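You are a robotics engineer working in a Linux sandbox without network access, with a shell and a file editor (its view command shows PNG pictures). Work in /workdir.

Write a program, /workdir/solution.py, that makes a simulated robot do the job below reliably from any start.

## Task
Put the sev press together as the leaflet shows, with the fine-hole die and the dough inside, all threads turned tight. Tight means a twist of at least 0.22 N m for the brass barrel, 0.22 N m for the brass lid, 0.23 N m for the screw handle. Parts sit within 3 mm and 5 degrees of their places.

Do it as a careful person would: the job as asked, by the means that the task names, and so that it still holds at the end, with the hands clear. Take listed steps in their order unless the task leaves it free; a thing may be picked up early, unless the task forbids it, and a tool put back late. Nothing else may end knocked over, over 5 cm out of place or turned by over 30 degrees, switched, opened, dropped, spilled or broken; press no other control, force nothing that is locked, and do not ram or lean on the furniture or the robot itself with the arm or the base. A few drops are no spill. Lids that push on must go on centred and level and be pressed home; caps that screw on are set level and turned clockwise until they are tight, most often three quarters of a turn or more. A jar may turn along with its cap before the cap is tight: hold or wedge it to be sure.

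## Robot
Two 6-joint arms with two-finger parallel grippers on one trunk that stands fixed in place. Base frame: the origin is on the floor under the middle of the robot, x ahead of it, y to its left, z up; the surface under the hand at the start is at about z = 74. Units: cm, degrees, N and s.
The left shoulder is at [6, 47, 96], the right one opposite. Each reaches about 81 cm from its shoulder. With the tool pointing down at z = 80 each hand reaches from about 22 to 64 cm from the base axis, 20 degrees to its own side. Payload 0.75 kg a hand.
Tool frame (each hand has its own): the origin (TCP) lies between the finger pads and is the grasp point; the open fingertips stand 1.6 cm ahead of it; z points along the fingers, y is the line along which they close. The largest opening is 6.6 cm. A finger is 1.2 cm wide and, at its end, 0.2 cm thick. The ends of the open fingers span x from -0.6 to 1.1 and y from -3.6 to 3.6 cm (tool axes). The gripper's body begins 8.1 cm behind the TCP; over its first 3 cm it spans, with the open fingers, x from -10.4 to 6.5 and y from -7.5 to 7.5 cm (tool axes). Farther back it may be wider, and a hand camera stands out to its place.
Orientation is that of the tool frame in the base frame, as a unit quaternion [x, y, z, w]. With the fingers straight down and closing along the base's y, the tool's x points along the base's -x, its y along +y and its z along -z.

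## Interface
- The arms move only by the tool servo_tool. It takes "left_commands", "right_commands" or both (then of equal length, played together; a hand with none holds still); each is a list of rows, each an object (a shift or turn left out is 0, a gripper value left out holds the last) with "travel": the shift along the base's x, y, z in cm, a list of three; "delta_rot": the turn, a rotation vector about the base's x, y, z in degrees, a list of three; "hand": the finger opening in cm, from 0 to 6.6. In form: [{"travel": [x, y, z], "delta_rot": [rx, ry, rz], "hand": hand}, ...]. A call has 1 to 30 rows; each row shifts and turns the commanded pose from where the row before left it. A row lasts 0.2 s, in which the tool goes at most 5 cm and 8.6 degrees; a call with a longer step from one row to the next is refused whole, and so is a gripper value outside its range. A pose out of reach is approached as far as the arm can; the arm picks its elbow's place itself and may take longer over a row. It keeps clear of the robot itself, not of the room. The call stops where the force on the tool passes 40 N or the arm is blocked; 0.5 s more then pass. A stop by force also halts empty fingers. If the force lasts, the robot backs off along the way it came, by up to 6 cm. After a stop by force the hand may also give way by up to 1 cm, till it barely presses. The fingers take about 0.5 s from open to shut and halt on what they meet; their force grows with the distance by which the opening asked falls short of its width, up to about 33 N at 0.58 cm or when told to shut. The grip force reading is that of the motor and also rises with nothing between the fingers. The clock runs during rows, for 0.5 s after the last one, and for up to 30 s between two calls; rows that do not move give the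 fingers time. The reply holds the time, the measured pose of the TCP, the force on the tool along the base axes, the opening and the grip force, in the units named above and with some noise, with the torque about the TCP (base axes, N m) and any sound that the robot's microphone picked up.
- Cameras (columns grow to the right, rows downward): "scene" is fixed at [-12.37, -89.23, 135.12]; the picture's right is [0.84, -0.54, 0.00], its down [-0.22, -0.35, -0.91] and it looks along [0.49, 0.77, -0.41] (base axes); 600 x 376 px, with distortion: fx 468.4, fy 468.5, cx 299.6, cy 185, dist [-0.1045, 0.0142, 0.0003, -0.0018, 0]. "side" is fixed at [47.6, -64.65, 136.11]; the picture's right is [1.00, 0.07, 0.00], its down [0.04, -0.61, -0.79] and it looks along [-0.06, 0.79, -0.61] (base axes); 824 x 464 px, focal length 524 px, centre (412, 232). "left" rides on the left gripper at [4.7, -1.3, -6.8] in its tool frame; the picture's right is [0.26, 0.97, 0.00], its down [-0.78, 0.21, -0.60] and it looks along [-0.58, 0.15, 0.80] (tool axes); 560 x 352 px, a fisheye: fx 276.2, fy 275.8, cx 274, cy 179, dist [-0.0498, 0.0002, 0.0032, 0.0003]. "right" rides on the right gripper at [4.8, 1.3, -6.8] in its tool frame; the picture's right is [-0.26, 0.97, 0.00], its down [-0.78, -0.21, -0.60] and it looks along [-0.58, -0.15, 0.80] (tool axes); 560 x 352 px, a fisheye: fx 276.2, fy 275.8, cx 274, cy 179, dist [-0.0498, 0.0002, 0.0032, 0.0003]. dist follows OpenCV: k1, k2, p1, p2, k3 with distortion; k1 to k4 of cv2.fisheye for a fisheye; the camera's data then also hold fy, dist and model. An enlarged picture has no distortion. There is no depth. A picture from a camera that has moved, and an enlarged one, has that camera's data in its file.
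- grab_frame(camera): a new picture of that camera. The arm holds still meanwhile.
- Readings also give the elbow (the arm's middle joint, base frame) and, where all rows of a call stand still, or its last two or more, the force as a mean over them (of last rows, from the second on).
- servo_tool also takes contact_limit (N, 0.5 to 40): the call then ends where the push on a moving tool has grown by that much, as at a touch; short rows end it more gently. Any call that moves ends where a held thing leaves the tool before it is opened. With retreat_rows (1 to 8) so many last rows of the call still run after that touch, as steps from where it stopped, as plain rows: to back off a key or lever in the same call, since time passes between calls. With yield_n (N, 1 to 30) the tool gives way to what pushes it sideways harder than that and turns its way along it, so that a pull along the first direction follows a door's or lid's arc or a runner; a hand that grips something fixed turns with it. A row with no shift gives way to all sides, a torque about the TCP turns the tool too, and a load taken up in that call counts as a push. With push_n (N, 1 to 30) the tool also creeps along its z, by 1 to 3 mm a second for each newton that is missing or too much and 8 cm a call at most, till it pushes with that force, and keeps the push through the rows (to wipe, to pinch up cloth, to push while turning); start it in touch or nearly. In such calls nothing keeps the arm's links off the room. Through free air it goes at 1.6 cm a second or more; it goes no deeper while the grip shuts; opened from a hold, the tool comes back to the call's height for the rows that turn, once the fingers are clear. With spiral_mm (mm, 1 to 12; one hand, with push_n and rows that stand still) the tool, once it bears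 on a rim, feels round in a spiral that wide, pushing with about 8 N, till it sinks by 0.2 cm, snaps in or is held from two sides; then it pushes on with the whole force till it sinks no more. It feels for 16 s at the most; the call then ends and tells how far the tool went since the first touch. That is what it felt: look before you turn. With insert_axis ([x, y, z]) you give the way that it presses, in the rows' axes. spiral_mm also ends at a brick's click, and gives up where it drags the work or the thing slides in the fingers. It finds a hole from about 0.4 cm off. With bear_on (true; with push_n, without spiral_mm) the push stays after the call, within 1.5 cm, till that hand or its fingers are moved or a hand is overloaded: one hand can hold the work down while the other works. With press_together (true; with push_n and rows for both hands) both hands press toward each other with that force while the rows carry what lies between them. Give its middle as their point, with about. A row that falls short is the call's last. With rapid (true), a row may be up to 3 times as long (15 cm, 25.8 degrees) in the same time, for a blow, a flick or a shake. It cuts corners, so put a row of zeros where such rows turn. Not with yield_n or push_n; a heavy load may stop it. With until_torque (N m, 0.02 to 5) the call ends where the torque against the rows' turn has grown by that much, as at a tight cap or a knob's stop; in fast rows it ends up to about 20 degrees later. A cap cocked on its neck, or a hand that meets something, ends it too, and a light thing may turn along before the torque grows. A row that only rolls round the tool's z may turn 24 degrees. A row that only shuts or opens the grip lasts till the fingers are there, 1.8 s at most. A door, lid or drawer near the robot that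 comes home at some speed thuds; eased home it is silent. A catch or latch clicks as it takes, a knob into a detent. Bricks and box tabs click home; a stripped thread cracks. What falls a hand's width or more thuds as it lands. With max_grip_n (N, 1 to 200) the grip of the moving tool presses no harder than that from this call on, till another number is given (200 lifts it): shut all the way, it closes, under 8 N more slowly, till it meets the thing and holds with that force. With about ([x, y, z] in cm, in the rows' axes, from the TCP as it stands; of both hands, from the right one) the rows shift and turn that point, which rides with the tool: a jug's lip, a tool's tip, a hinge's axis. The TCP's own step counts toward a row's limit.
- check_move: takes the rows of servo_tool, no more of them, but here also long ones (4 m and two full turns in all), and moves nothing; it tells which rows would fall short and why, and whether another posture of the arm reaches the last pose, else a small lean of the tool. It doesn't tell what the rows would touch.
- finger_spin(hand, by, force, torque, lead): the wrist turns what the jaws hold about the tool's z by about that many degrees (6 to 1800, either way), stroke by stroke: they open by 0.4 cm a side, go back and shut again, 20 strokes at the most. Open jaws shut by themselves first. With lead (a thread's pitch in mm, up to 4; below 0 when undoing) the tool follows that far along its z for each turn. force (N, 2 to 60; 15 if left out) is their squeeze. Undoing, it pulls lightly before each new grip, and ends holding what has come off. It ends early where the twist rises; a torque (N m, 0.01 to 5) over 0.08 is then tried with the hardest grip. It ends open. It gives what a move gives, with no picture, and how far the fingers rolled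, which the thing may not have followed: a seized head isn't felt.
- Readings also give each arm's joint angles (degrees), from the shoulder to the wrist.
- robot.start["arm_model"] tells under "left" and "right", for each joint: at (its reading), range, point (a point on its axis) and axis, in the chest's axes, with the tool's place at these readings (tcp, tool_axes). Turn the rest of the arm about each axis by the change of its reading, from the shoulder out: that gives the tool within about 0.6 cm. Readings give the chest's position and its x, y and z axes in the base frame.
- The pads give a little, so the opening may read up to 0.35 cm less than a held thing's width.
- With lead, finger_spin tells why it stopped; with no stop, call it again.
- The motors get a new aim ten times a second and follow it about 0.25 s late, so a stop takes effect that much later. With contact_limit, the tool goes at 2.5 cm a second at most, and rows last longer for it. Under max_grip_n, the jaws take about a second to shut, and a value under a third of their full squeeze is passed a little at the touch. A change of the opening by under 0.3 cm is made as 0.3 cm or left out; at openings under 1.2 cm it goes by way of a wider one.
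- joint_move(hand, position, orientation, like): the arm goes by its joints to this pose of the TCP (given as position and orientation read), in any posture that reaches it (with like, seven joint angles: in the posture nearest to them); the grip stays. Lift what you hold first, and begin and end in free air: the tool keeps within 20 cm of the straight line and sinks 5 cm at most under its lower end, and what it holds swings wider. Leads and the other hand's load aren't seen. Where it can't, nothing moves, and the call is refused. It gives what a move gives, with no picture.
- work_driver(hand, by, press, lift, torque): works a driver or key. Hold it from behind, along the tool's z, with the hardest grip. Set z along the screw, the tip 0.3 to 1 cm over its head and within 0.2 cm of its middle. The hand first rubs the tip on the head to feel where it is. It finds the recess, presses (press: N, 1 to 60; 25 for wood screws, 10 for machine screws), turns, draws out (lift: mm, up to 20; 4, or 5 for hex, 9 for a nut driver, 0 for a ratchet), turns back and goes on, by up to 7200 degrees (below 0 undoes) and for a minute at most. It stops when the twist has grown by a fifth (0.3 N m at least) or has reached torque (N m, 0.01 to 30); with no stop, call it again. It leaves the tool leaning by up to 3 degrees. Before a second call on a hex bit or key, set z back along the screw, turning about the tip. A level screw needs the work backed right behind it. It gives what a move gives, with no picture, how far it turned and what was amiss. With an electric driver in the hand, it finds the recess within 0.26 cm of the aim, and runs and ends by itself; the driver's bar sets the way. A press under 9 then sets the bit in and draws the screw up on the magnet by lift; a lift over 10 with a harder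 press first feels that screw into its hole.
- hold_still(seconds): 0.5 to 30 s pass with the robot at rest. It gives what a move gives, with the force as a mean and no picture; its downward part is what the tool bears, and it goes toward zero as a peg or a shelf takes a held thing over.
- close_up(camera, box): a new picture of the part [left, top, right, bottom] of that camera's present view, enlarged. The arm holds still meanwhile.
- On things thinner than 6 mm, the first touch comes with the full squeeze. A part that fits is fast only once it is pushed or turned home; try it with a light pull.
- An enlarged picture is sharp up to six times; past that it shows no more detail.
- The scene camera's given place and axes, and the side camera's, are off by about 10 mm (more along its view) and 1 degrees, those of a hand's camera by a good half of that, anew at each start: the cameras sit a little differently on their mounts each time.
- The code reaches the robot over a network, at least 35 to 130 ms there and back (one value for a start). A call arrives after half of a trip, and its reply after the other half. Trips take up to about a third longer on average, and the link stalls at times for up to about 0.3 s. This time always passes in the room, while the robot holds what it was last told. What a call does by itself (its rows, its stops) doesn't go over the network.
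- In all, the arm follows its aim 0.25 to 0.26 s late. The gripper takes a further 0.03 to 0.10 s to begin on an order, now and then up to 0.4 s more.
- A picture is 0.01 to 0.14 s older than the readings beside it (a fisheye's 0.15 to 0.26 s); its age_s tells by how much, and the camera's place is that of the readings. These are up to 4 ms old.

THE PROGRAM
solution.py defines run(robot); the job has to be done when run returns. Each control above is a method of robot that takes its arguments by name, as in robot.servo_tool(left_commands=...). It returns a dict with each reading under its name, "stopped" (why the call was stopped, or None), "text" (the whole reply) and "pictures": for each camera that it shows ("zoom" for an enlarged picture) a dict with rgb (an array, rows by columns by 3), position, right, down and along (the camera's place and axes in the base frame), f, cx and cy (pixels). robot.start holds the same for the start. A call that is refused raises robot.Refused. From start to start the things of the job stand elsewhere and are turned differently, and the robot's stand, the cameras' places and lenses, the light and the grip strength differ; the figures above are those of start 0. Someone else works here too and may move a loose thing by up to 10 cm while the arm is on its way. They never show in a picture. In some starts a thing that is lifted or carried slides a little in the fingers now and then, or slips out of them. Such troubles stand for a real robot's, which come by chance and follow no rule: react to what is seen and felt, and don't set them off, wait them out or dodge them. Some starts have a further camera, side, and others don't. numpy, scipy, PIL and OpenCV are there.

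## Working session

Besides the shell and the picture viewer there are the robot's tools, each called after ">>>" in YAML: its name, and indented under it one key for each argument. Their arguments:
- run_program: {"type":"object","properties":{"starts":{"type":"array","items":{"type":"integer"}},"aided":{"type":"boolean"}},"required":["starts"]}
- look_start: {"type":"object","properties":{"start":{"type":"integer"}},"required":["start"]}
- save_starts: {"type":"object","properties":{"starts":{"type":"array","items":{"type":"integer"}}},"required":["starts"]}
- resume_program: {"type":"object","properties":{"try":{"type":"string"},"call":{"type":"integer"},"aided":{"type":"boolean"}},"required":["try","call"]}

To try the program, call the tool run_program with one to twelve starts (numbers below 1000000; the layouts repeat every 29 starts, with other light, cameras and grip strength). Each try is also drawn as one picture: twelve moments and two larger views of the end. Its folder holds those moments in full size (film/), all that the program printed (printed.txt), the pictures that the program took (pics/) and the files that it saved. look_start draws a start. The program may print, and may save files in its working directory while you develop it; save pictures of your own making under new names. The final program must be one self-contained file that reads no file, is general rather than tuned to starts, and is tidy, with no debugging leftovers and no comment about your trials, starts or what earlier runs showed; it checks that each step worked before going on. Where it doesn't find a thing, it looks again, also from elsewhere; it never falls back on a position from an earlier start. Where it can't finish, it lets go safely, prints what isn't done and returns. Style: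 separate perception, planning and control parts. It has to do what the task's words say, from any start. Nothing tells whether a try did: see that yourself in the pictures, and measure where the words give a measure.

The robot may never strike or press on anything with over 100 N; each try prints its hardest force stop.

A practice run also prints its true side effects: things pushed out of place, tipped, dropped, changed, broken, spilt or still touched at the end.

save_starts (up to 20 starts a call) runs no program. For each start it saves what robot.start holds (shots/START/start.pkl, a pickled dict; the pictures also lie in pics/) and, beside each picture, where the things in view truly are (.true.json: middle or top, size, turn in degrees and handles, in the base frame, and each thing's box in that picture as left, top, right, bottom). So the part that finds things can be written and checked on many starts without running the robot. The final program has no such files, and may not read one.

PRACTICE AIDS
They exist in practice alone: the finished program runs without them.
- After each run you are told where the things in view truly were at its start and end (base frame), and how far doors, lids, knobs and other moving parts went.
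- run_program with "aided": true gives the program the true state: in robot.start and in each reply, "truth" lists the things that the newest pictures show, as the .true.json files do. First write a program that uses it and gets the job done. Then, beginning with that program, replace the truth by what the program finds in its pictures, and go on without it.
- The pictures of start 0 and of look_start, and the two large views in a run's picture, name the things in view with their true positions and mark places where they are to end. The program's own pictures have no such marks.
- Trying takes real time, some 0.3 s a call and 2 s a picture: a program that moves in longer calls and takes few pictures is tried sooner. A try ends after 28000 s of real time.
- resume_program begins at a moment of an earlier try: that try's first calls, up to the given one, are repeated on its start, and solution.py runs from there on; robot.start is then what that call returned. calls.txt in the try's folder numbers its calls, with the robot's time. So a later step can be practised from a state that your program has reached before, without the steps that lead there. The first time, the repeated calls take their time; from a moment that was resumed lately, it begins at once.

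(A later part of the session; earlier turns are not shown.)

```bash
cd /workdir; cat src/a_geometry.py src/b_kinematics.py src/c_models.py
```

```text
import functools
import itertools
import math

import cv2
import numpy as np
from scipy import ndimage
from scipy.spatial.transform import Rotation

# ======================================================================================
# Geometry: poses are 4 x 4 matrices, lengths are in cm and angles in degrees.
# ======================================================================================

X, Y, Z = np.eye(3)


def unit(v):
    v = np.asarray(v, float)
    return v / np.maximum(np.linalg.norm(v, axis=-1, keepdims=True), 1e-12)


def norm(v):
    return float(np.linalg.norm(v))


def turn(vector):
    """The rotation matrix of a rotation vector."""
    return cv2.Rodrigues(np.radians(np.asarray(vector, float)))[0]


def turn_vector(matrix):
    return Rotation.from_matrix(matrix[:3, :3]).as_rotvec(degrees=True)


def pose(place=(0, 0, 0), axes=None):
    result = np.eye(4)
    result[:3, 3] = place
    if axes is not None:
        result[:3, :3] = axes
    return result


def upright(place, yaw=0.0):
    return pose(place, turn(yaw * Z))


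def inverse(p):
    return pose(-p[:3, :3].T @ p[:3, 3], p[:3, :3].T)


def carry(p, points):
    """Points of the frame p, given in p's parent frame."""
    return np.asarray(points, float) @ p[:3, :3].T + p[:3, 3]


def shifted(p, shift):
    return pose(p[:3, 3] + shift, p[:3, :3])


def turned(p, vector, about):
    """The pose p after a turn about a point."""
    r = turn(vector)
    return pose(about + r @ (p[:3, 3] - about), r @ p[:3, :3])


def angle(a, b):
    return math.degrees(math.atan2(norm(np.cross(a, b)), float(np.dot(a, b))))


def swing(a, b):
    """The shortest rotation vector that takes direction a to direction b."""
    axis = np.cross(a, b)
    if norm(axis) < 1e-9:
        axis = np.cross(a, X if abs(a[0]) < 0.9 else Y)
    return unit(axis) * angle(a, b)


def bearing(v):
    return math.degrees(math.atan2(v[1], v[0]))


def heading(degrees):
    return np.array([math.cos(math.radians(degrees)), math.sin(math.radians(degrees)), 0.0])


def wrap(degrees, period=360.0):
    return (degrees + period / 2) % period - period / 2


class Lathe:
    """A solid of revolution about z. A corner of the profile is (radius, height); the rims are the
    indices of the corners that show as an edge."""

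    def __init__(self, profile, rims, stuff='brass'):
        self.profile, self.rims, self.stuff = np.array(profile, float), rims, stuff
        r, z = self.profile[:, 0].max(), self.profile[:, 1]
        self.corners = np.array(list(itertools.product((-r, r), (-r, r), (z.min(), z.max()))))

    def edges(self, eye, step):
        """Points and tangents of the rims and of the outline as seen from the eye."""
        points, tangents = [np.zeros((0, 3))], [np.zeros((0, 3))]
        for r, z in self.profile[list(self.rims)]:
            a = np.linspace(0, 2 * np.pi, max(12, int(2 * np.pi * r / step)), endpoint=False)
            points.append(np.c_[r * np.cos(a), r * np.sin(a), np.full(len(a), z)])
            tangents.append(np.c_[-np.sin(a), np.cos(a), np.zeros(len(a))])
        reach, toward = math.hypot(eye[0], eye[1]) + 1e-9, math.atan2(eye[1], eye[0])
        for (r0, z0), (r1, z1) in zip(self.profile[:-1], self.profile[1:]):
            if z1 - z0 < 0.3:
                continue
            cosine = (r0 + (r1 - r0) / (z1 - z0) * (eye[2] - z0)) / reach
            if abs(cosine) >= 1:
                continue
            count = max(2, int((z1 - z0) / step))
            share = ((np.arange(count) + 0.5) / count)[:, None]
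            for a in (toward + math.acos(cosine), toward - math.acos(cosine)):
                start = np.array([r0 * math.cos(a), r0 * math.sin(a), z0])
                end = np.array([r1 * math.cos(a), r1 * math.sin(a), z1])
                points.append(start + share * (end - start))
                tangents.append(np.tile(unit(end - start), (count, 1)))
        return np.vstack(points), np.vstack(tangents)

    def hit(self, o, d):
        """The multiple of each ray d from o at which it first meets the solid (inf if never)."""
        dz = np.where(np.abs(d[:, 2]) < 1e-9, 1e-9, d[:, 2])
        flat, mixed = d[:, 0] ** 2 + d[:, 1] ** 2, o[0] * d[:, 0] + o[1] * d[:, 1]
        base = o[0] ** 2 + o[1] ** 2
        best = np.full(len(d), np.inf)
        for (r0, z0), (r1, z1) in zip(self.profile[:-1], self.profile[1:]):
            if abs(z1 - z0) < 1e-6:
                t = (z0 - o[2]) / dz
                r2 = base + 2 * t * mixed + t * t * flat
                on = (t > 0) & (r2 >= min(r0, r1) ** 2) & (r2 <= max(r0, r1) ** 2)
                best = np.where(on, np.minimum(best, t), best)
                continue
            slope = (r1 - r0) / (z1 - z0)
            at_eye = r0 + slope * (o[2] - z0)
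            a = flat - (slope * dz) ** 2
            a = np.where(np.abs(a) < 1e-12, 1e-12, a)
            b = mixed - at_eye * slope * dz
            square = b * b - a * (base - at_eye ** 2)
            root = np.sqrt(np.maximum(square, 0))
            for t in ((-b - root) / a, (-b + root) / a):
                z = o[2] + t * dz
                on = (square > 0) & (t > 0) & (z >= min(z0, z1)) & (z <= max(z0, z1))
                best = np.where(on, np.minimum(best, t), best)
        return best


class Block:
    """A box between two corners."""

    def __init__(self, low, high, stuff='brass'):
        self.low, self.high = np.array(low, float), np.array(high, float)
        self.stuff = stuff
        self.corners = np.array(list(itertools.product(*zip(low, high))), float)

    def edges(self, eye, step):
        points, tangents = [], []
        for k in range(3):
            i, j = (k + 1) % 3, (k + 2) % 3
            count = max(2, int((self.high[k] - self.low[k]) / step))
            for a in (self.low[i], self.high[i]):
                for b in (self.low[j], self.high[j]):
                    line = np.zeros((count, 3))
                    line[:, i], line[:, j] = a, b
                    line[:, k] = self.low[k] + (np.arange(count) + 0.5) / count * (self.high[k] - self.low[k])
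                    points.append(line)
                    tangents.append(np.tile(np.eye(3)[k], (count, 1)))
        return np.vstack(points), np.vstack(tangents)

    def hit(self, eye, rays):
        d = np.where(np.abs(rays) < 1e-9, 1e-9, rays)
        a, b = (self.low - eye) / d, (self.high - eye) / d
        enter, leave = np.minimum(a, b).max(1), np.maximum(a, b).min(1)
        return np.where((enter < leave) & (enter > 0), enter, np.inf)


class Moved:
    """A solid put at a pose."""

    def __init__(self, solid, place):
        self.solid, self.place, self.back, self.stuff = solid, place, inverse(place), solid.stuff
        self.corners = carry(place, solid.corners)

    def edges(self, eye, step):
        points, tangents = self.solid.edges(carry(self.back, eye), step)
        return carry(self.place, points), tangents @ self.place[:3, :3].T

    def hit(self, eye, rays):
        return self.solid.hit(carry(self.back, eye), rays @ self.place[:3, :3])


class Shape:
    """A rigid thing made of solids."""

    def __init__(self, *solids):
        self.solids = solids
        self.corners = np.vstack([solid.corners for solid in solids])

    def hit(self, eye, rays):
        return np.min([solid.hit(eye, rays) for solid in self.solids], axis=0)

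    def heights(self, place, ground, side=1):
        """Where each solid's top (with side -1, its underside) lies over these points; NaN beside it."""
        eye = place[:3, 3] + side * 3000 * Z
        rays = np.c_[ground.reshape(-1, 2), np.full(ground[..., 0].size, place[2, 3])] - eye
        shares = np.array([solid.hit(carry(inverse(place), eye), rays @ place[:3, :3]) for solid in self.solids])
        return (eye[2] + np.where(np.isinf(shares), np.nan, shares) * rays[:, 2]).reshape(-1, *ground.shape[:-1])

    def hides(self, eye, points, margin=0.15):
        rays = points - eye
        return (1 - self.hit(eye, rays)) * np.linalg.norm(rays, axis=1) > margin

    def edges(self, eye, step):
        """Points and tangents of the edges that can be seen from the eye."""
        found = [solid.edges(eye, step) for solid in self.solids]
        points, tangents = np.vstack([f[0] for f in found]), np.vstack([f[1] for f in found])
        seen = ~self.hides(eye, points)
        return points[seen], tangents[seen]
from a_geometry import *  # DEV

# ======================================================================================
# Kinematics of one arm. Joint angles and poses may come as whole arrays of them.
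# ======================================================================================

JOINTS = [0, 1, 3, 4, 5, 6]


def _about(axis, degrees):
    """Rotation matrices about the y (1) or z (2) axis."""
    c, s = np.cos(np.radians(degrees)), np.sin(np.radians(degrees))
    i, j = (axis + 1) % 3, (axis + 2) % 3
    result = np.zeros(np.shape(degrees) + (3, 3))
    result[..., axis, axis], result[..., i, i], result[..., j, j] = 1, c, c
    result[..., j, i], result[..., i, j] = s, -s
    return result


class Chain:
    """An arm that stands straight up at zero: a swivel, two hinges and a ball wrist."""

    def __init__(self, start, side):
        model = start['arm_model'][side]
        points = np.array(model['point'])[JOINTS]
        self.low, self.high = np.array(model['range'])[JOINTS].T
        self.sense = np.sign(model['axis'][0][2])
        self.shoulder = np.array(start['chest position']) + points[1]
        at = np.array(model['at'])[JOINTS]
        self.upper = (points[2] - points[1]) @ _about(2, self.sense * at[0]) @ _about(1, at[1]) * [1, 0, 1]
        self.fore = norm(points[4] - points[2])
        self.hand = norm(model['tcp'] - points[4])
        self.straight = math.degrees(math.atan2(self.upper[0], self.upper[2]))

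    def links(self, q):
        """The tool's pose, and a point and the axis of each joint."""
        q = np.asarray(q, float)
        swivel = _about(2, self.sense * q[..., 0])
        upper = swivel @ _about(1, q[..., 1])
        fore = upper @ _about(1, q[..., 2])
        fork = fore @ _about(2, self.sense * q[..., 3])
        axes = fork @ _about(1, q[..., 4]) @ _about(2, self.sense * q[..., 5])
        elbow = self.shoulder + upper @ self.upper
        wrist = elbow + self.fore * fore[..., 2]
        tool = np.zeros(q.shape[:-1] + (4, 4))
        tool[..., :3, :3], tool[..., :3, 3], tool[..., 3, 3] = axes, wrist + self.hand * axes[..., 2], 1
        shoulder = np.broadcast_to(self.shoulder, elbow.shape)
        return (tool, np.stack([shoulder, shoulder, elbow, wrist, wrist, wrist], -2),
                np.stack([self.sense * swivel[..., 2], swivel[..., 1], swivel[..., 1], self.sense * fore[..., 2],
                          fork[..., 1], self.sense * axes[..., 2]], -2))

    def forward(self, q):
        return self.links(q)[0]

    def jacobian(self, q, point):
        """The shift (cm) of a point that rides on the tool, and its turn (degrees), per degree of each joint."""
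        _, points, axes = self.links(q)
        return np.vstack([np.radians(np.cross(axes, point - points)).T, axes.T])

    def solve(self, tool):
        """The joint angles with the elbow up and the wrist bent downward; NaN where the arm is too short."""
        wrist = tool[..., :3, 3] - self.hand * tool[..., :3, 2] - self.shoulder
        swivel = np.degrees(np.arctan2(wrist[..., 1], wrist[..., 0]))
        out, up, upper = np.hypot(wrist[..., 0], wrist[..., 1]), wrist[..., 2], norm(self.upper)
        cosine = (out ** 2 + up ** 2 - upper ** 2 - self.fore ** 2) / (2 * upper * self.fore)
        bend = np.arccos(np.where(np.abs(cosine) <= 1, cosine, np.nan))
        lean = np.degrees(np.arctan2(out, up) - np.arctan2(self.fore * np.sin(bend), upper + self.fore * np.cos(bend)))
        fore = _about(2, swivel) @ _about(1, lean + np.degrees(bend))
        rest = np.swapaxes(fore, -1, -2) @ tool[..., :3, :3]
        fork = np.degrees(np.arctan2(rest[..., 1, 2], rest[..., 0, 2]))
        pitch = np.degrees(np.arctan2(np.hypot(rest[..., 0, 2], rest[..., 1, 2]), rest[..., 2, 2]))
        roll = np.degrees(np.arctan2(rest[..., 2, 1], -rest[..., 2, 0]))
        return np.stack([self.sense * swivel, lean - self.straight, np.degrees(bend) + self.straight,
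                         self.sense * fork, pitch, self.sense * roll], -1)

    def margin(self, q):
        """How far the joints are from their ends, from a straight elbow and from a straight wrist."""
        low = np.array([self.low[0], self.low[1], self.straight + 10, self.low[3], 10, self.low[5]])
        return np.nan_to_num(np.minimum(q - low, self.high - q).min(-1), nan=-99.0)
from b_kinematics import *  # DEV

# ======================================================================================
# The things of the job. Each has its origin in the middle of its foot and z upward.
# ======================================================================================

TABLE = 74.0
PIN_X = 7.75
BAR_Z = 6.82
SOCKET = pose((0, -9.5, 0))


def _post(x):
    return Moved(Lathe([(0.88, 1.0), (0.88, 4.45), (0.37, 4.45), (0.37, 6.1), (0.2, 6.4), (0, 6.4)], [1], 'grey'), pose(x * X))


def _hole(x):
    return Moved(Lathe([(0.43, 1.0), (0.44, 1.0)], [0]), pose(x * X))


STAND = Shape(Block((-9.45, -6.2, 0.05), (9.45, 6.2, 0.95), 'red'),
              Lathe([(4.35, 1.0), (4.35, 1.4), (4.1, 1.4), (4.1, 1.0)], [1], 'grey'),
              _post(-PIN_X), _post(PIN_X))
DISH = Shape(Lathe([(0, 0), (4.0, 0), (4.0, 0.7), (5.52, 1.17), (5.9, 2.7), (5.7, 2.7), (5.35, 1.25), (4.05, 0.85),
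                    (3.9, 0.2), (0, 0.2)], [3, 4, 5, 7], 'grey'))
YOKE = Shape(Lathe([(2.0, 0), (3.6, 0), (3.6, 1.2), (2.72, 1.2), (2.72, 2.4), (2.53, 2.4), (2.53, 1.85), (2.0, 1.85),
                    (2.0, 0)], [0, 1, 2, 3, 4, 7]),
             Block((3.4, -1.07, 0), (8.95, 1.07, 1.0)), Block((-8.95, -1.07, 0), (-3.4, 1.07, 1.0)),
             _hole(-PIN_X), _hole(PIN_X))
DIE = Shape(Lathe([(0, 0), (2.48, 0), (2.48, 1.4), (2.3, 1.35), (2.3, 0.2), (0, 0.2)], [1, 2, 3]))
BARREL = Shape(Lathe([(2.9, 0), (3.17, 0), (3.17, 1.2), (2.74, 1.2), (2.74, 8.6), (2.56, 8.6), (2.56, 1.2), (2.85, 1.0),
                      (2.9, 0)], [0, 1, 2, 3, 4, 5]))
DOUGH = Shape(Lathe([(0, 0), (1.5, 0), (1.92, 0.18), (2.1, 0.6), (2.1, 5.0), (1.92, 5.42), (1.5, 5.6), (0, 5.6)], [],
                    'dough'))
PISTON = Shape(Lathe([(0, 0), (2.48, 0), (2.48, 0.8), (0.69, 0.8), (0.69, 3.15), (0.5, 3.35), (0, 3.35)], [1, 2, 3, 5]))
LID = Shape(Lathe([(2.85, 0), (3.17, 0), (3.17, 1.35), (1.47, 1.35), (1.47, 4.0), (0.69, 4.0), (0.5, 3.8), (0.5, 1.0),
                   (2.85, 1.0), (2.85, 0)], [1, 2, 3, 4, 6]))
HANDLE = Shape(Lathe([(0, 0), (0.3, 0), (0.47, 0.2), (0.47, 5.9)], [1], 'grey'),
               Lathe([(0, 5.9), (1.2, 5.9), (1.2, 7.6), (1.0, 7.8), (0, 7.8)], [1, 3]),
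               Moved(Lathe([(0, -5), (0.46, -5), (0.66, -4.75), (0.66, 4.75), (0.46, 5), (0, 5)], [1, 4], 'brown'),
                     pose(BAR_Z * Z, turn(90 * Y))))
DIE_BOARD = Shape(Block((-11, -15, 0), (11, 15, 1), 'wood'))
BARREL_BOARD = Shape(Block((-9.5, -13, 0), (9.5, 13, 1), 'wood'),
                     Moved(Lathe([(1.4, 1.0), (1.4, 4.2), (0.7, 4.2), (0.55, 4.0), (0.55, 1.0)], [1, 3], 'wood'), SOCKET))
LEAFLET = Shape(Block((-21, 0, 0), (21, 0.3, 30), 'grey'))

STANDING = np.eye(4)


def _lying(height, middle, slope=0.0):
    """A thing on its side, with its axis along x and the point `middle` of that axis at this height."""
    return pose(height * Z, turn((90 + slope) * Y) @ turn(90 * Z)) @ pose(-middle * Z)


class Kind:
    """A sort of thing: its shape, the height of its middle, and the ways in which it comes to rest.
    A rest is a pose over a point of the table and the angle after which it looks the same (0: round)."""

    def __init__(self, shape, middle, rests):
        self.shape, self.middle, self.rests = shape, middle * Z, rests


KINDS = {
    'stand': Kind(STAND, 0.5, [(STANDING, 180)]),
    'die board': Kind(DIE_BOARD, 0.5, [(STANDING, 180)]),
    'barrel board': Kind(BARREL_BOARD, 0.5, [(STANDING, 360)]),
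    'leaflet': Kind(LEAFLET, 0, [(pose(0.35 * Z, turn(-30 * X)), 360)]),
    'dish': Kind(DISH, 1.4, [(STANDING, 0)]),
    'yoke': Kind(YOKE, 1.0, [(STANDING, 180)]),
    'die': Kind(DIE, 0.7, [(STANDING, 0)]),
    'barrel': Kind(BARREL, 4.3, [(STANDING, 0), (_lying(3.0, 4.3, 3.3), 360)]),
    'dough': Kind(DOUGH, 2.8, [(STANDING, 0), (_lying(2.1, 2.8), 180)]),
    'piston': Kind(PISTON, 1.0, [(STANDING, 0)]),
    'lid': Kind(LID, 1.5, [(STANDING, 0)]),
    'handle': Kind(HANDLE, 5.5, [(_lying(1.05, 5.5, -7), 360)]),
}
KINDS['star die'] = KINDS['die']
```

```bash
cd /workdir; cat src/d_vision.py
```

```text
from c_models import *  # DEV

# ======================================================================================
# Perception, part 1: pictures, and fitting the things' edges to them.
# ======================================================================================

EDGE_SLACK = 2.5

# Each stuff's hues, as a line in (log red/green, log green/blue) from the table's hue, and their scatter.
HUES = {'table': ((-0.03, 0.0), (0.0, 0.02), 0.035), 'grey': ((0.07, -0.04), (0.17, 0.03), 0.035),
        'wood': ((0.22, 0.21), (0.35, 0.39), 0.04), 'dough': ((0.1, 0.33), (0.26, 0.54), 0.04),
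        'brass': ((0.27, 0.7), (0.55, 2.2), 0.075), 'red': ((0.45, 0.02), (1.1, 0.1), 0.06),
        'brown': ((0.5, 0.27), (0.75, 0.45), 0.055)}
STUFFS = list(HUES)


def camera_pose(picture):
    axes = np.array([picture['right'], picture['down'], picture['along']]).T
    return pose(picture['position'], Rotation.from_matrix(axes).as_matrix())


def sample(image, uv, how=cv2.INTER_LINEAR):
    """The image's values at pixel positions of any array shape; the last axis holds the channels."""
    flat = uv.reshape(-1, 2).astype(np.float32)
    count = len(flat)
    if not count:
        return np.zeros(uv.shape[:-1] + (image.shape[2] if image.ndim == 3 else 1,), np.float32)
    flat = np.vstack([flat, np.zeros((-count % 1024, 2), np.float32)]).reshape(-1, 1024, 2)
    values = cv2.remap(image, flat, None, how)
    return values.reshape(flat.shape[0] * 1024, -1)[:count].reshape(*uv.shape[:-1], -1)


class Estimate:
    """A pose with its uncertainty: shifts of its pivot and turns about that, in base axes."""

    def __init__(self, guess, spread=None, pivot=(0, 0, 0), axes=None):
        self.pose, self.guess, self.pivot = guess.copy(), guess.copy(), np.array(pivot, float)
        self.weight = self.covariance = None
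        if spread is not None:
            spread = np.asarray(spread, float)
            self.covariance = np.diag(spread ** 2) if spread.ndim == 1 else spread
            if axes is not None:
                frame = np.kron(np.eye(2), axes)
                self.covariance = frame @ self.covariance @ frame.T
            self.weight = np.linalg.inv(self.covariance)

    @property
    def centre(self):
        return carry(self.pose, self.pivot)

    @property
    def offset(self):
        return np.r_[self.centre - carry(self.guess, self.pivot), turn_vector(self.pose[:3, :3] @ self.guess[:3, :3].T)]

    def step(self, change):
        self.pose = shifted(turned(self.pose, change[3:], self.centre), change[:3])


class Calibration:
    """What an arm's readings miss: an offset of each joint, and of the hand camera on its mount."""

    def __init__(self, chain, mount):
        self.chain, self.mount = chain, mount
        self.offset = np.zeros(12)
        self.weight = np.diag(1 / np.array([1.2, 0.6, 0.7, 2.5, 2.5, 2.5, 0.5, 0.5, 0.9, 0.4, 0.4, 0.3]) ** 2)
        self.covariance = np.linalg.inv(self.weight)

    def step(self, change):
        self.offset = self.offset + change

    def camera(self, reading):
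        return self.chain.forward(reading + self.offset[:6]) @ self.mount @ pose(self.offset[6:9], turn(self.offset[9:]))

    def gradient(self, reading):
        """The camera's shift and turn per unit of each offset."""
        camera = self.camera(reading)
        return np.c_[self.chain.jacobian(reading + self.offset[:6], camera[:3, 3]), np.kron(np.eye(2), camera[:3, :3])]


class View:
    """A hand camera's picture with its fisheye lens. eye is the estimate of where the camera truly was."""

    def __init__(self, picture, calibration, reading):
        self.rgb = np.asarray(picture['rgb'])
        self.height, self.width = self.rgb.shape[:2]
        self.calibration, self.reading = calibration, reading
        self.eye = Estimate(calibration.camera(reading))
        self.focal = np.array([picture['f'], picture['fy']], float)
        self.middle = np.array([picture['cx'], picture['cy']], float)
        self.dist = np.asarray(picture['dist'], float)
        self.usable = self._clear_of_fingers()
        self._slopes = {}

    def _clear_of_fingers(self):
        smooth = cv2.GaussianBlur(self.rgb, (0, 0), 1.5).astype(int)
        dark = (smooth.max(2) < 85) & (smooth.max(2) - smooth.min(2) < 18)
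        dark = cv2.morphologyEx(dark.astype(np.uint8), cv2.MORPH_OPEN, np.ones((7, 7), np.uint8))
        return np.pad(1 - cv2.dilate(dark, np.ones((9, 9), np.uint8))[2:-2, 2:-2], 2)

    def stuffs(self):
        """For each pixel, 1 + the index of the stuff that it shows; 0 where a finger is in the way."""
        light = np.log(cv2.GaussianBlur(self.rgb, (0, 0), 0.8).astype(np.float32) + 6)
        hue = light[..., :2] - light[..., 1:]
        table, some = np.array([-0.05, 0.05]), hue[::4, ::4][self.usable[::4, ::4] > 0]
        for width in (0.06, 0.05, 0.04, 0.03):
            weight = np.exp(-0.5 * ((some - table) ** 2).sum(1) / width ** 2) * (some[:, 0] < 0.02)
            table = (weight @ some + 20 * table) / (weight.sum() + 20)
        misses = []
        for start, end, scatter in HUES.values():
            along, off = np.subtract(end, start, dtype=np.float32), hue - (table + start).astype(np.float32)
            share = np.clip(off @ along / (along @ along), 0, 1)
            misses.append(np.linalg.norm(off - share[..., None] * along, axis=-1) / scatter)
        return (np.argmin(misses, 0) + 1).astype(np.uint8) * self.usable

    @property
    def tool(self):
        return self.calibration.chain.forward(self.reading + self.calibration.offset[:6])

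    def pixels(self, points):
        """Where points of the camera's frame show."""
        x, y, z = points[..., 0], points[..., 1], points[..., 2]
        r = np.hypot(x, y) + 1e-9
        a = np.minimum(np.arctan2(r, z), 1.5)
        k, s = self.dist, a * a
        scale = a * (1 + s * (k[0] + s * (k[1] + s * (k[2] + s * k[3])))) / r
        return np.stack([x * scale, y * scale], -1) * self.focal + self.middle

    def project(self, points):
        """Where points of the base frame show."""
        return self.pixels(carry(inverse(self.eye.pose), points))

    def shows(self, uv):
        return sample(self.usable, np.clip(uv, -9, 9999))[..., 0] > 0

    def slope(self, uv, normals, blur):
        """The change of colour per pixel across the normals."""
        if blur not in self._slopes:
            smooth = cv2.GaussianBlur(np.sqrt(self.rgb.astype(np.float32)), (0, 0), blur)
            self._slopes[blur] = [cv2.Sobel(smooth, cv2.CV_32F, *order, scale=blur / 8) for order in ((1, 0), (0, 1))]
        du, dv = self._slopes[blur]
        return np.linalg.norm(sample(du, uv) * normals[..., :1] + sample(dv, uv) * normals[..., 1:], axis=-1)


class Sight:
    """One thing in one view; in_front lists the (shape, estimate) pairs that may hide it."""

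    def __init__(self, view, shape, estimate, in_front=()):
        self.view, self.shape, self.estimate, self.in_front = view, shape, estimate, in_front
        self.points = np.zeros((0, 3))
        self.agreement = 0.0

    def trace(self, spacing=4.0):
        """Choose points on the edges that should show, about so many pixels apart."""
        view, place = self.view, self.estimate.pose
        eye = view.eye.pose[:3, 3]
        step = float(np.clip(spacing * norm(self.estimate.centre - eye) / view.focal[0], 0.1, 1.0))
        points, tangents = self.shape.edges(carry(inverse(place), eye), step)
        world = carry(place, points)
        uv = view.project(world)
        keep = view.shows(uv)
        for shape, other in self.in_front:
            if other is not self.estimate and keep.any():
                back = inverse(other.pose)
                keep[keep] = ~shape.hides(carry(back, eye), carry(back, world[keep]))
        self.points, self.uv = points[keep], uv[keep]
        along = unit(view.project(carry(place, self.points + 0.01 * tangents[keep])) - self.uv)
        self.normals = np.c_[-along[:, 1], along[:, 0]]

    def search(self, reach):
        """Find the picture's strongest edges within reach of each point, across its own edge."""
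        self.trace()
        blur = 0.8 if reach < 10 else 1.5
        offsets = np.arange(-reach, reach + 0.1, 0.5 if reach < 10 else 1.0)
        uv = self.uv[:, None] + offsets[:, None] * self.normals[:, None]
        slope = self.view.slope(uv, self.normals[:, None], blur)
        before, here, after = slope[:, :-2], slope[:, 1:-1], slope[:, 2:]
        peaks = np.where((here > before) & (here >= after) & self.view.shows(uv[:, 1:-1]), here, 0)
        where = offsets[1:-1] + 0.5 * (offsets[1] - offsets[0]) * (after - before) / np.maximum(2 * here - before - after, 1e-6)
        best = np.argsort(-peaks, axis=1)[:, :5]
        strength = np.take_along_axis(peaks, best, 1) ** 2
        self.strength = strength / (strength + 0.25 ** 2)
        self.found = np.where(strength > 0, np.take_along_axis(where, best, 1), 0)

    def pull(self, blur):
        """For each point: its miss in pixels, its weight, and the miss's gradient in the base frame."""
        view = self.view
        world = carry(self.estimate.pose, self.points)
        local = carry(inverse(view.eye.pose), world)
        uv = view.pixels(local)
        gradient = np.stack([((view.pixels(local + 0.01 * e) - uv) * self.normals).sum(1) for e in np.eye(3)], 1) * 100
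        misses = self.found - ((uv - self.uv) * self.normals).sum(1, keepdims=True)
        chance = self.strength * np.exp(-0.5 * (misses / blur) ** 2)
        total = chance.sum(1)
        self.agreement = float(chance.max(1).mean()) if len(total) else 0.0
        miss = (chance * misses).sum(1) / np.maximum(total, 1e-9)
        return world, miss, total / (total + 0.15), gradient @ view.eye.pose[:3, :3].T


def fit(sights, reach=8.0, calibrate=False):
    """Move the uncertain estimates of things and cameras till the things' edges lie on the pictures' edges.
    With calibrate, each camera is tied to its arm's calibration, which is fitted as well."""
    views = list(dict.fromkeys(sight.view for sight in sights))
    free = [sight.estimate for sight in sights] + [view.eye for view in views]
    free += [view.calibration for view in views if calibrate]
    spans, size = {}, 0
    for estimate in free:
        if estimate.weight is not None and estimate not in spans:
            spans[estimate] = np.arange(size, size + len(estimate.weight))
            size += len(estimate.weight)
    ties = {view.eye: view for view in views if calibrate}
    for stage in [reach / 2 ** i for i in range(4) if reach / 2 ** i > 4] + [4.0, 3.0]:
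        for sight in sights:
            sight.search(stage)
        for blur in np.geomspace(stage / 2, max(stage / 5, 0.8), 5):
            matrix, vector = np.zeros((size, size)), np.zeros(size)
            for estimate, span in spans.items():
                rows = np.eye(len(span))
                if estimate in ties:
                    calibration, reading = ties[estimate].calibration, ties[estimate].reading
                    estimate.guess = calibration.camera(reading)
                    rows, span = np.c_[rows, -calibration.gradient(reading)], np.r_[span, spans[calibration]]
                matrix[np.ix_(span, span)] += rows.T @ estimate.weight @ rows
                vector[span] -= rows.T @ estimate.weight @ estimate.offset
            for sight in sights:
                world, miss, weight, gradient = sight.pull(blur)
                moved = [(e, sign) for e, sign in ((sight.estimate, 1), (sight.view.eye, -1)) if e in spans]
                if moved:
                    rows = np.hstack([sign * np.c_[gradient, np.radians(np.cross(world - e.centre, gradient))]
                                      for e, sign in moved])
                    span = np.concatenate([spans[e] for e, _ in moved])
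                    weight = weight / (EDGE_SLACK * blur) ** 2
                    matrix[np.ix_(span, span)] += rows.T @ (rows * weight[:, None])
                    vector[span] += rows.T @ (miss * weight)
            change = np.linalg.solve(matrix, vector)
            for estimate, span in spans.items():
                estimate.step(change[span])
    covariance = np.linalg.inv(matrix)
    for estimate, span in spans.items():
        estimate.covariance = covariance[np.ix_(span, span)]


def agreement(sights):
    """The share of the sights' edge points that lie on an edge of their picture."""
    counts = np.array([len(sight.points) for sight in sights])
    return float(counts @ [sight.agreement for sight in sights] / max(counts.sum(), 30))
```

```bash
cd /workdir; cat src/e_scene.py
```

```text
from d_vision import *  # DEV

# ======================================================================================
# Perception, part 2: finding the things, and keeping track of where they are.
# ======================================================================================

CELL = 0.5
FLAT = ('stand', 'die board', 'barrel board')
VIEW_SPREAD = [0.06] * 3 + [0.12] * 3


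def square(centre, half):
    """A grid of points on the table."""
    steps = [np.arange(-round(h / CELL), round(h / CELL) + 1) * CELL for h in np.broadcast_to(half, 2)]
    return np.stack(np.meshgrid(*steps, indexing='ij'), -1) + np.asarray(centre)[:2]


class Evidence:
    """How many of the views show each stuff at the points of some levels over the ground."""

    def __init__(self, views, ground, floor, levels):
        self.ground, self.floor, self.levels = ground, floor, levels
        points = np.stack([np.dstack([ground, floor + level]) for level in levels]).astype(np.float32)
        votes = np.zeros((len(STUFFS) + 1,) + points.shape[:-1], np.float32)
        for view in views:
            rays = points - view.eye.pose[:3, 3]
            distance = np.linalg.norm(rays, axis=-1)
            weight = (30 / np.maximum(distance, 25)) ** 2 * (rays[..., 2] < -0.4 * distance)
            stuff = sample(view.stuffs, view.project(points), cv2.INTER_NEAREST)[..., 0]
            for index in range(1, len(votes)):
                votes[index] += weight * (stuff == index)
        self.seen = votes.sum(0)
        self.share = dict(zip(STUFFS, votes[1:] / (self.seen + 0.1)))

    def match(self, kind, rest):
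        """How well the thing, resting so, explains the stuffs if it stands at each point of the ground."""
        reach = np.linalg.norm(carry(rest, kind.shape.corners)[:, :2], axis=1).max()
        ground = square((0, 0), reach + 1)
        tops = np.nan_to_num(kind.shape.heights(rest, ground), nan=-9)
        bottom = np.fmin.reduce(kind.shape.heights(rest, ground, -1))
        stuff = np.array([solid.stuff for solid in kind.shape.solids])[tops.argmax(0)]
        bodies = [ndimage.binary_fill_holes((tops.max(0) > level - 0.35) & (bottom < level + 0.35)) for level in self.levels]
        rings = [ndimage.binary_dilation(body, iterations=3) & ~body for body in bodies]
        stuff = stuff[tuple(ndimage.distance_transform_edt(tops.max(0) < -8, return_distances=False, return_indices=True))]
        score = np.zeros(self.floor.shape, np.float32)
        for level, (body, ring) in enumerate(zip(bodies, rings)):
            for name in set(stuff[body]):
                kernel = (stuff == name) * (body / np.sum(bodies) - 0.8 * ring / np.sum(rings))
                score += cv2.filter2D(self.share[name][level], -1, kernel.astype(np.float32), borderType=cv2.BORDER_CONSTANT)
        return score

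    def candidates(self, kind, count, yaws=None):
        """The likeliest resting poses of a thing, with their scores."""
        found = []
        for rest, period in kind.rests:
            turns = yaws if yaws is not None else np.arange(0, max(period, 1), 12)
            scores = np.array([self.match(kind, upright((0, 0, 0), yaw) @ rest) for yaw in turns])
            best = scores.max(0)
            peaks = np.argwhere((best == ndimage.maximum_filter(best, 9)) & (best > 0.15))
            for i, j in sorted(peaks, key=lambda peak: -best[tuple(peak)])[:count]:
                place = upright((*self.ground[i, j], self.floor[i, j]), turns[scores[:, i, j].argmax()])
                found.append((float(best[i, j]), place, rest, period))
        return sorted(found, key=lambda one: -one[0])[:count]


def best_views(views, point, count):
    """The views that show the point most closely."""
    near = point + np.array([(0, 0, 0), (2, 0, 0), (-2, 0, 0), (0, 2, 0), (0, -2, 0)])
    worth = [view.shows(view.project(near)).mean() / norm(view.eye.pose[:3, 3] - point) for view in views]
    return [views[i] for i in np.argsort(worth)[::-1][:count] if worth[i] > 1 / 90]


def right_stuff(views, shape, place, in_front):
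    """The share of the thing's top that shows in its own stuff."""
    corners = carry(place, shape.corners)
    ground = square(corners.mean(0), np.ptp(corners, axis=0)[:2] / 2).reshape(-1, 2)
    tops = np.nan_to_num(shape.heights(place, ground), nan=0)
    on = tops.max(0) > 0
    points = np.c_[ground, tops.max(0)][on]
    wanted = np.array([STUFFS.index(solid.stuff) + 1 for solid in shape.solids])[tops.argmax(0)[on]]
    right = seen = 0
    for view in views:
        stuff = sample(view.stuffs, view.project(points), cv2.INTER_NEAREST)[:, 0]
        for other, estimate in in_front:
            back = inverse(estimate.pose)
            stuff[other.hides(carry(back, view.eye.pose[:3, 3]), carry(back, points), 1.0)] = 0
        right, seen = right + (stuff == wanted).sum(), seen + (stuff > 0).sum()
    return right / max(seen, 0.2 * len(points))


def perforation(views, place):
    """How speckled the outer part of a die's floor is against its middle: high for fine holes, low for a star."""
    steps = np.arange(-2.0, 2.01, 0.04)
    grid = np.stack(np.meshgrid(steps, steps), -1)
    radius = np.linalg.norm(grid, axis=-1)
    floor = carry(place, np.dstack([grid, np.full(radius.shape, 0.2)]))
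    outer = inner = 1e-9
    for view in views:
        eye, uv = carry(inverse(place), view.eye.pose[:3, 3]), view.project(floor)
        clear = view.shows(uv) & (np.linalg.norm(grid + (eye[:2] - grid) * 1.2 / (eye[2] - 0.2), axis=-1) < 2.1)
        light = np.log(sample(view.rgb, uv).astype(np.float32) + 10)
        blobs = [cv2.GaussianBlur(light, (0, 0), fine) - cv2.GaussianBlur(light, (0, 0), 2.5 * fine) for fine in (2, 6)]
        ring, middle = clear & (radius > 1.1) & (radius < 1.75), clear & (radius < 0.9)
        if ring.sum() > 800 and middle.sum() > 1000:
            outer += np.median(np.linalg.norm(blobs[0], axis=-1)[ring])
            inner += np.linalg.norm(blobs[1], axis=-1)[middle].mean()
    return outer / inner


class Scene:
    """Where the things are. Parts that sit in the press are kept as poses in the stand's frame."""

    def __init__(self):
        self.things = {}
        self.seated = {}
        self.scores = {}  # DEV

    def place(self, name):
        return self.things['stand'].pose @ self.seated[name] if name in self.seated else self.things[name].pose

    def shapes(self, but=()):
        """The shape and pose of all that is known."""
        return [(KINDS[name].shape, self.place(name)) for name in (*self.things, *self.seated) if name not in but]

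    def press(self):
        """The stand and all that sits in it, as one shape."""
        return Shape(*STAND.solids, *(Moved(solid, place) for name, place in self.seated.items() for solid in KINDS[name].shape.solids))

    def near(self, point, but=(), reach=16.0):
        """The things that may hide what is at this point."""
        return [(shape, Estimate(place)) for shape, place in self.shapes((*but, 'leaflet'))
                if norm((place[:3, 3] - point)[:2]) < reach + np.abs(shape.corners[:, :2]).max() - 6]

    def floor(self, ground):
        """The height of the table, or of the flat thing on it."""
        floor = np.full(ground.shape[:-1], TABLE)
        for name in FLAT:
            if name in self.things:
                floor[np.isfinite(KINDS[name].shape.heights(self.place(name), ground)[0])] = TABLE + 1
        return floor

    def refine(self, name, place, views, spread, reach=8.0):
        """Fit a guess at a thing to the views. Gives its estimate and how well that agrees with them."""
        kind = KINDS[name]
        estimate = Estimate(place, spread, kind.middle)
        in_front = self.near(estimate.centre, [name])
        sights = [Sight(view, kind.shape, estimate, in_front) for view in views]
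        if not sights:
            return estimate, 0.0
        fit(sights, reach)
        return estimate, agreement(sights) * min(1.0, right_stuff(views, kind.shape, estimate.pose, in_front) / 0.7)

    def calibrate(self, views, around):
        """Learn the arms' errors from views of the stand, then find the boards and refine on all three."""
        seen = []
        for view in views:
            ground = square(around, 20)
            found = Evidence([view], ground, np.full(ground.shape[:2], TABLE), (0.9,)).candidates(KINDS['stand'], 1)
            if found and found[0][0] > 0.35:
                place, eye = found[0][1], view.eye.pose
                view.eye = Estimate(eye, [1.5] * 3 + [3.5] * 3, carry(inverse(eye), place[:3, 3]))
                sight = Sight(view, STAND, Estimate(place))
                fit([sight], 16)
                if agreement([sight]) > 0.5:
                    seen.append((view, place))
        if any(sum(view.calibration is calibration for view, _ in seen) < 3 for calibration in {v.calibration for v in views}):
            return False
        stand = self.things['stand'] = Estimate(seen[0][1], [5, 5, 0.02, 0.02, 0.02, 10])
        for view, place in seen:
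            half_turn = upright((0, 0, 0), 180 * (place[:3, 0] @ stand.pose[:3, 0] < 0))
            view.eye = Estimate(stand.pose @ half_turn @ inverse(place) @ view.eye.pose, VIEW_SPREAD)
        fit([Sight(view, STAND, stand) for view, _ in seen], 3, calibrate=True)
        for view in views:
            view.eye = Estimate(view.calibration.camera(view.reading), VIEW_SPREAD)
        self.find_furniture(views)
        in_front = [(KINDS[name].shape, self.things[name]) for name in FLAT if name in self.things]
        fit([Sight(view, shape, estimate, in_front) for view in views for shape, estimate in in_front], 8, calibrate=True)
        for view in views:
            view.eye = Estimate(view.eye.pose)
        return True

    def find_furniture(self, views):
        stand = self.place('stand')[:3, 3]
        for name, offset, levels in (('die board', (0, 25, 0), (0.9,)), ('barrel board', (0, -25, 0), (0.9,)),
                                     ('leaflet', (20, 0, 0), (1, 3, 6, 9))):
            ground = square(stand + offset, (32, 36))
            evidence = Evidence(views, ground, np.full(ground.shape[:2], TABLE), levels)
            best = 0.3
            for _, place, rest, _ in evidence.candidates(KINDS[name], 3, np.arange(-110, -69, 4)):
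                if norm((place[:3, 3] - stand - offset)[:2]) < 16:
                    estimate, score = self.refine(name, place @ rest, views, [3, 3, 0.02, 0.02, 0.02, 5], 16)
                    if score > best:
                        best, self.things[name] = score, estimate

    def find(self, names, views, centre, half):
        """Search the views for these loose things. Those that are found are noted; gives their names."""
        for name in names:
            self.things.pop(name, None)
        ground = square(centre, half)
        evidence = Evidence(views, ground, self.floor(ground), (0.4, 1.2, 2.2, 3.4, 5.0))
        guesses = []
        for name in names:
            for _, place, rest, period in evidence.candidates(KINDS[name], 6):
                near = best_views(views, place[:3, 3] + 1.5 * Z, 6)
                for flip in (0, 180) if name == 'barrel' and period else (0,):
                    guess = place @ upright((0, 0, 0), flip) @ rest
                    estimate, score = self.refine(name, guess, near, [0.7, 0.7, 0.5, 8, 8, 8], 10)
                    guesses.append((score, name, estimate, near))
        dies = []
        for score, name, estimate, near in sorted(guesses, key=lambda guess: -guess[0]):
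            if name in self.things or score < 0.15 or self._overlaps(name, estimate.pose, dies):
                continue
            spread = [1, 1, 0.7, 12, 12, 15]
            estimate, score = self.polish(name, estimate.pose, near, spread, 12, flips=name == 'barrel')
            if score < 0.38:
                continue
            if KINDS[name] is KINDS['die']:
                dies.append(estimate.pose)
                name = 'die' if perforation(near, estimate.pose) > 0.24 else 'star die'
                if name in self.things or name in self.seated:
                    continue
            self.things[name] = self.settled(name, estimate, near)
            self.scores[name] = score  # DEV
        return [name for name in names if name in self.things]

    def _overlaps(self, name, place, others):
        middle = carry(place, KINDS[name].middle)
        known = [carry(self.place(n), KINDS[n].middle) for n in self.things if n not in (*FLAT, 'leaflet')]
        return any(norm((middle - point)[:2]) < 3.0 for point in known + [other[:3, 3] for other in others])

    def polish(self, name, place, views, spread, tries, flips=False):
        """Refine from several guesses, since the edges of shiny brass have many false fits."""
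        chance = np.random.default_rng(0)
        best, top = self.refine(name, place, views, spread)
        for attempt in range(tries):
            nudge = chance.normal(size=6) * spread * 0.6
            guess = shifted(turned(best.pose, nudge[3:], best.centre), nudge[:3])
            if flips and attempt % 3 == 2:
                guess = turned(best.pose, 180 * Z + nudge[3:] / 3, best.centre)
            estimate, score = self.refine(name, guess, views, spread)
            if score > top:
                best, top = estimate, score
        return best, top

    def settled(self, name, estimate, views):
        """A thing that stands about upright on level ground stands quite upright on it."""
        place, shape = estimate.pose, KINDS[name].shape
        ground = square(place[:3, 3], 9)
        under = np.fmin.reduce(shape.heights(upright(place[:3, 3] * [1, 1, 0], bearing(place[:3, 0])), ground, -1)) < 0.1
        floor = self.floor(ground)[under]
        level = np.median(floor)
        if angle(place[:3, 2], Z) > 9 or np.mean(floor == level) < 0.9 or floor.max() > level or abs(place[2, 3] - level) > 0.5:
            return estimate
        guess = upright((*place[:2, 3], level), bearing(place[:3, 0]))
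        return self.refine(name, guess, views, [0.3, 0.3, 0.05, 0.1, 0.1, 3], 4)[0]

    def check(self, name, view):
        """Bring a loose thing's place up to date from a close view. Tells whether it is still about there."""
        guess = self.place(name)
        estimate, score = self.polish(name, guess, [view], [0.4, 0.4, 0.2, 5, 5, 5], 6)
        self.scores[name] = score  # DEV
        if score < 0.38:
            return False
        self.things[name] = self.settled(name, estimate, [view])
        return True

    def sight_press(self, view, held=None, reach=6.0):
        """Bring the stand's place up to date from a view. Tells how well the press agrees with the view."""
        stand = Estimate(self.place('stand'), [0.3, 0.3, 0.08, 0.15, 0.15, 1.5], 8 * Z)
        stand.guess = upright((*stand.pose[:2, 3], TABLE), bearing(stand.pose[:3, 0]))
        sight = Sight(view, self.press(), stand, [held] if held else [])
        fit([sight], reach)
        score = agreement([sight])
        if score > 0.33:
            self.things['stand'] = stand
        return score

    def sight_held(self, name, view, in_hand, spread):
        """Where a held part sits in the hand, and how well that agrees with the view."""
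        kind, tool, chance = KINDS[name], view.tool, np.random.default_rng(0)
        best, top = None, -1.0
        for attempt in range(8):
            held = Estimate(tool @ in_hand, spread, carry(inverse(in_hand), 0.8 * Z), tool[:3, :3])
            if attempt:
                held.step(chance.multivariate_normal(np.zeros(6), held.covariance))
            sight = Sight(view, kind.shape, held)
            fit([sight], 12)
            score = agreement([sight]) - 0.004 * held.offset @ held.weight @ held.offset
            if score > top:
                best, top = held, score
        return inverse(tool) @ best.pose, top
```

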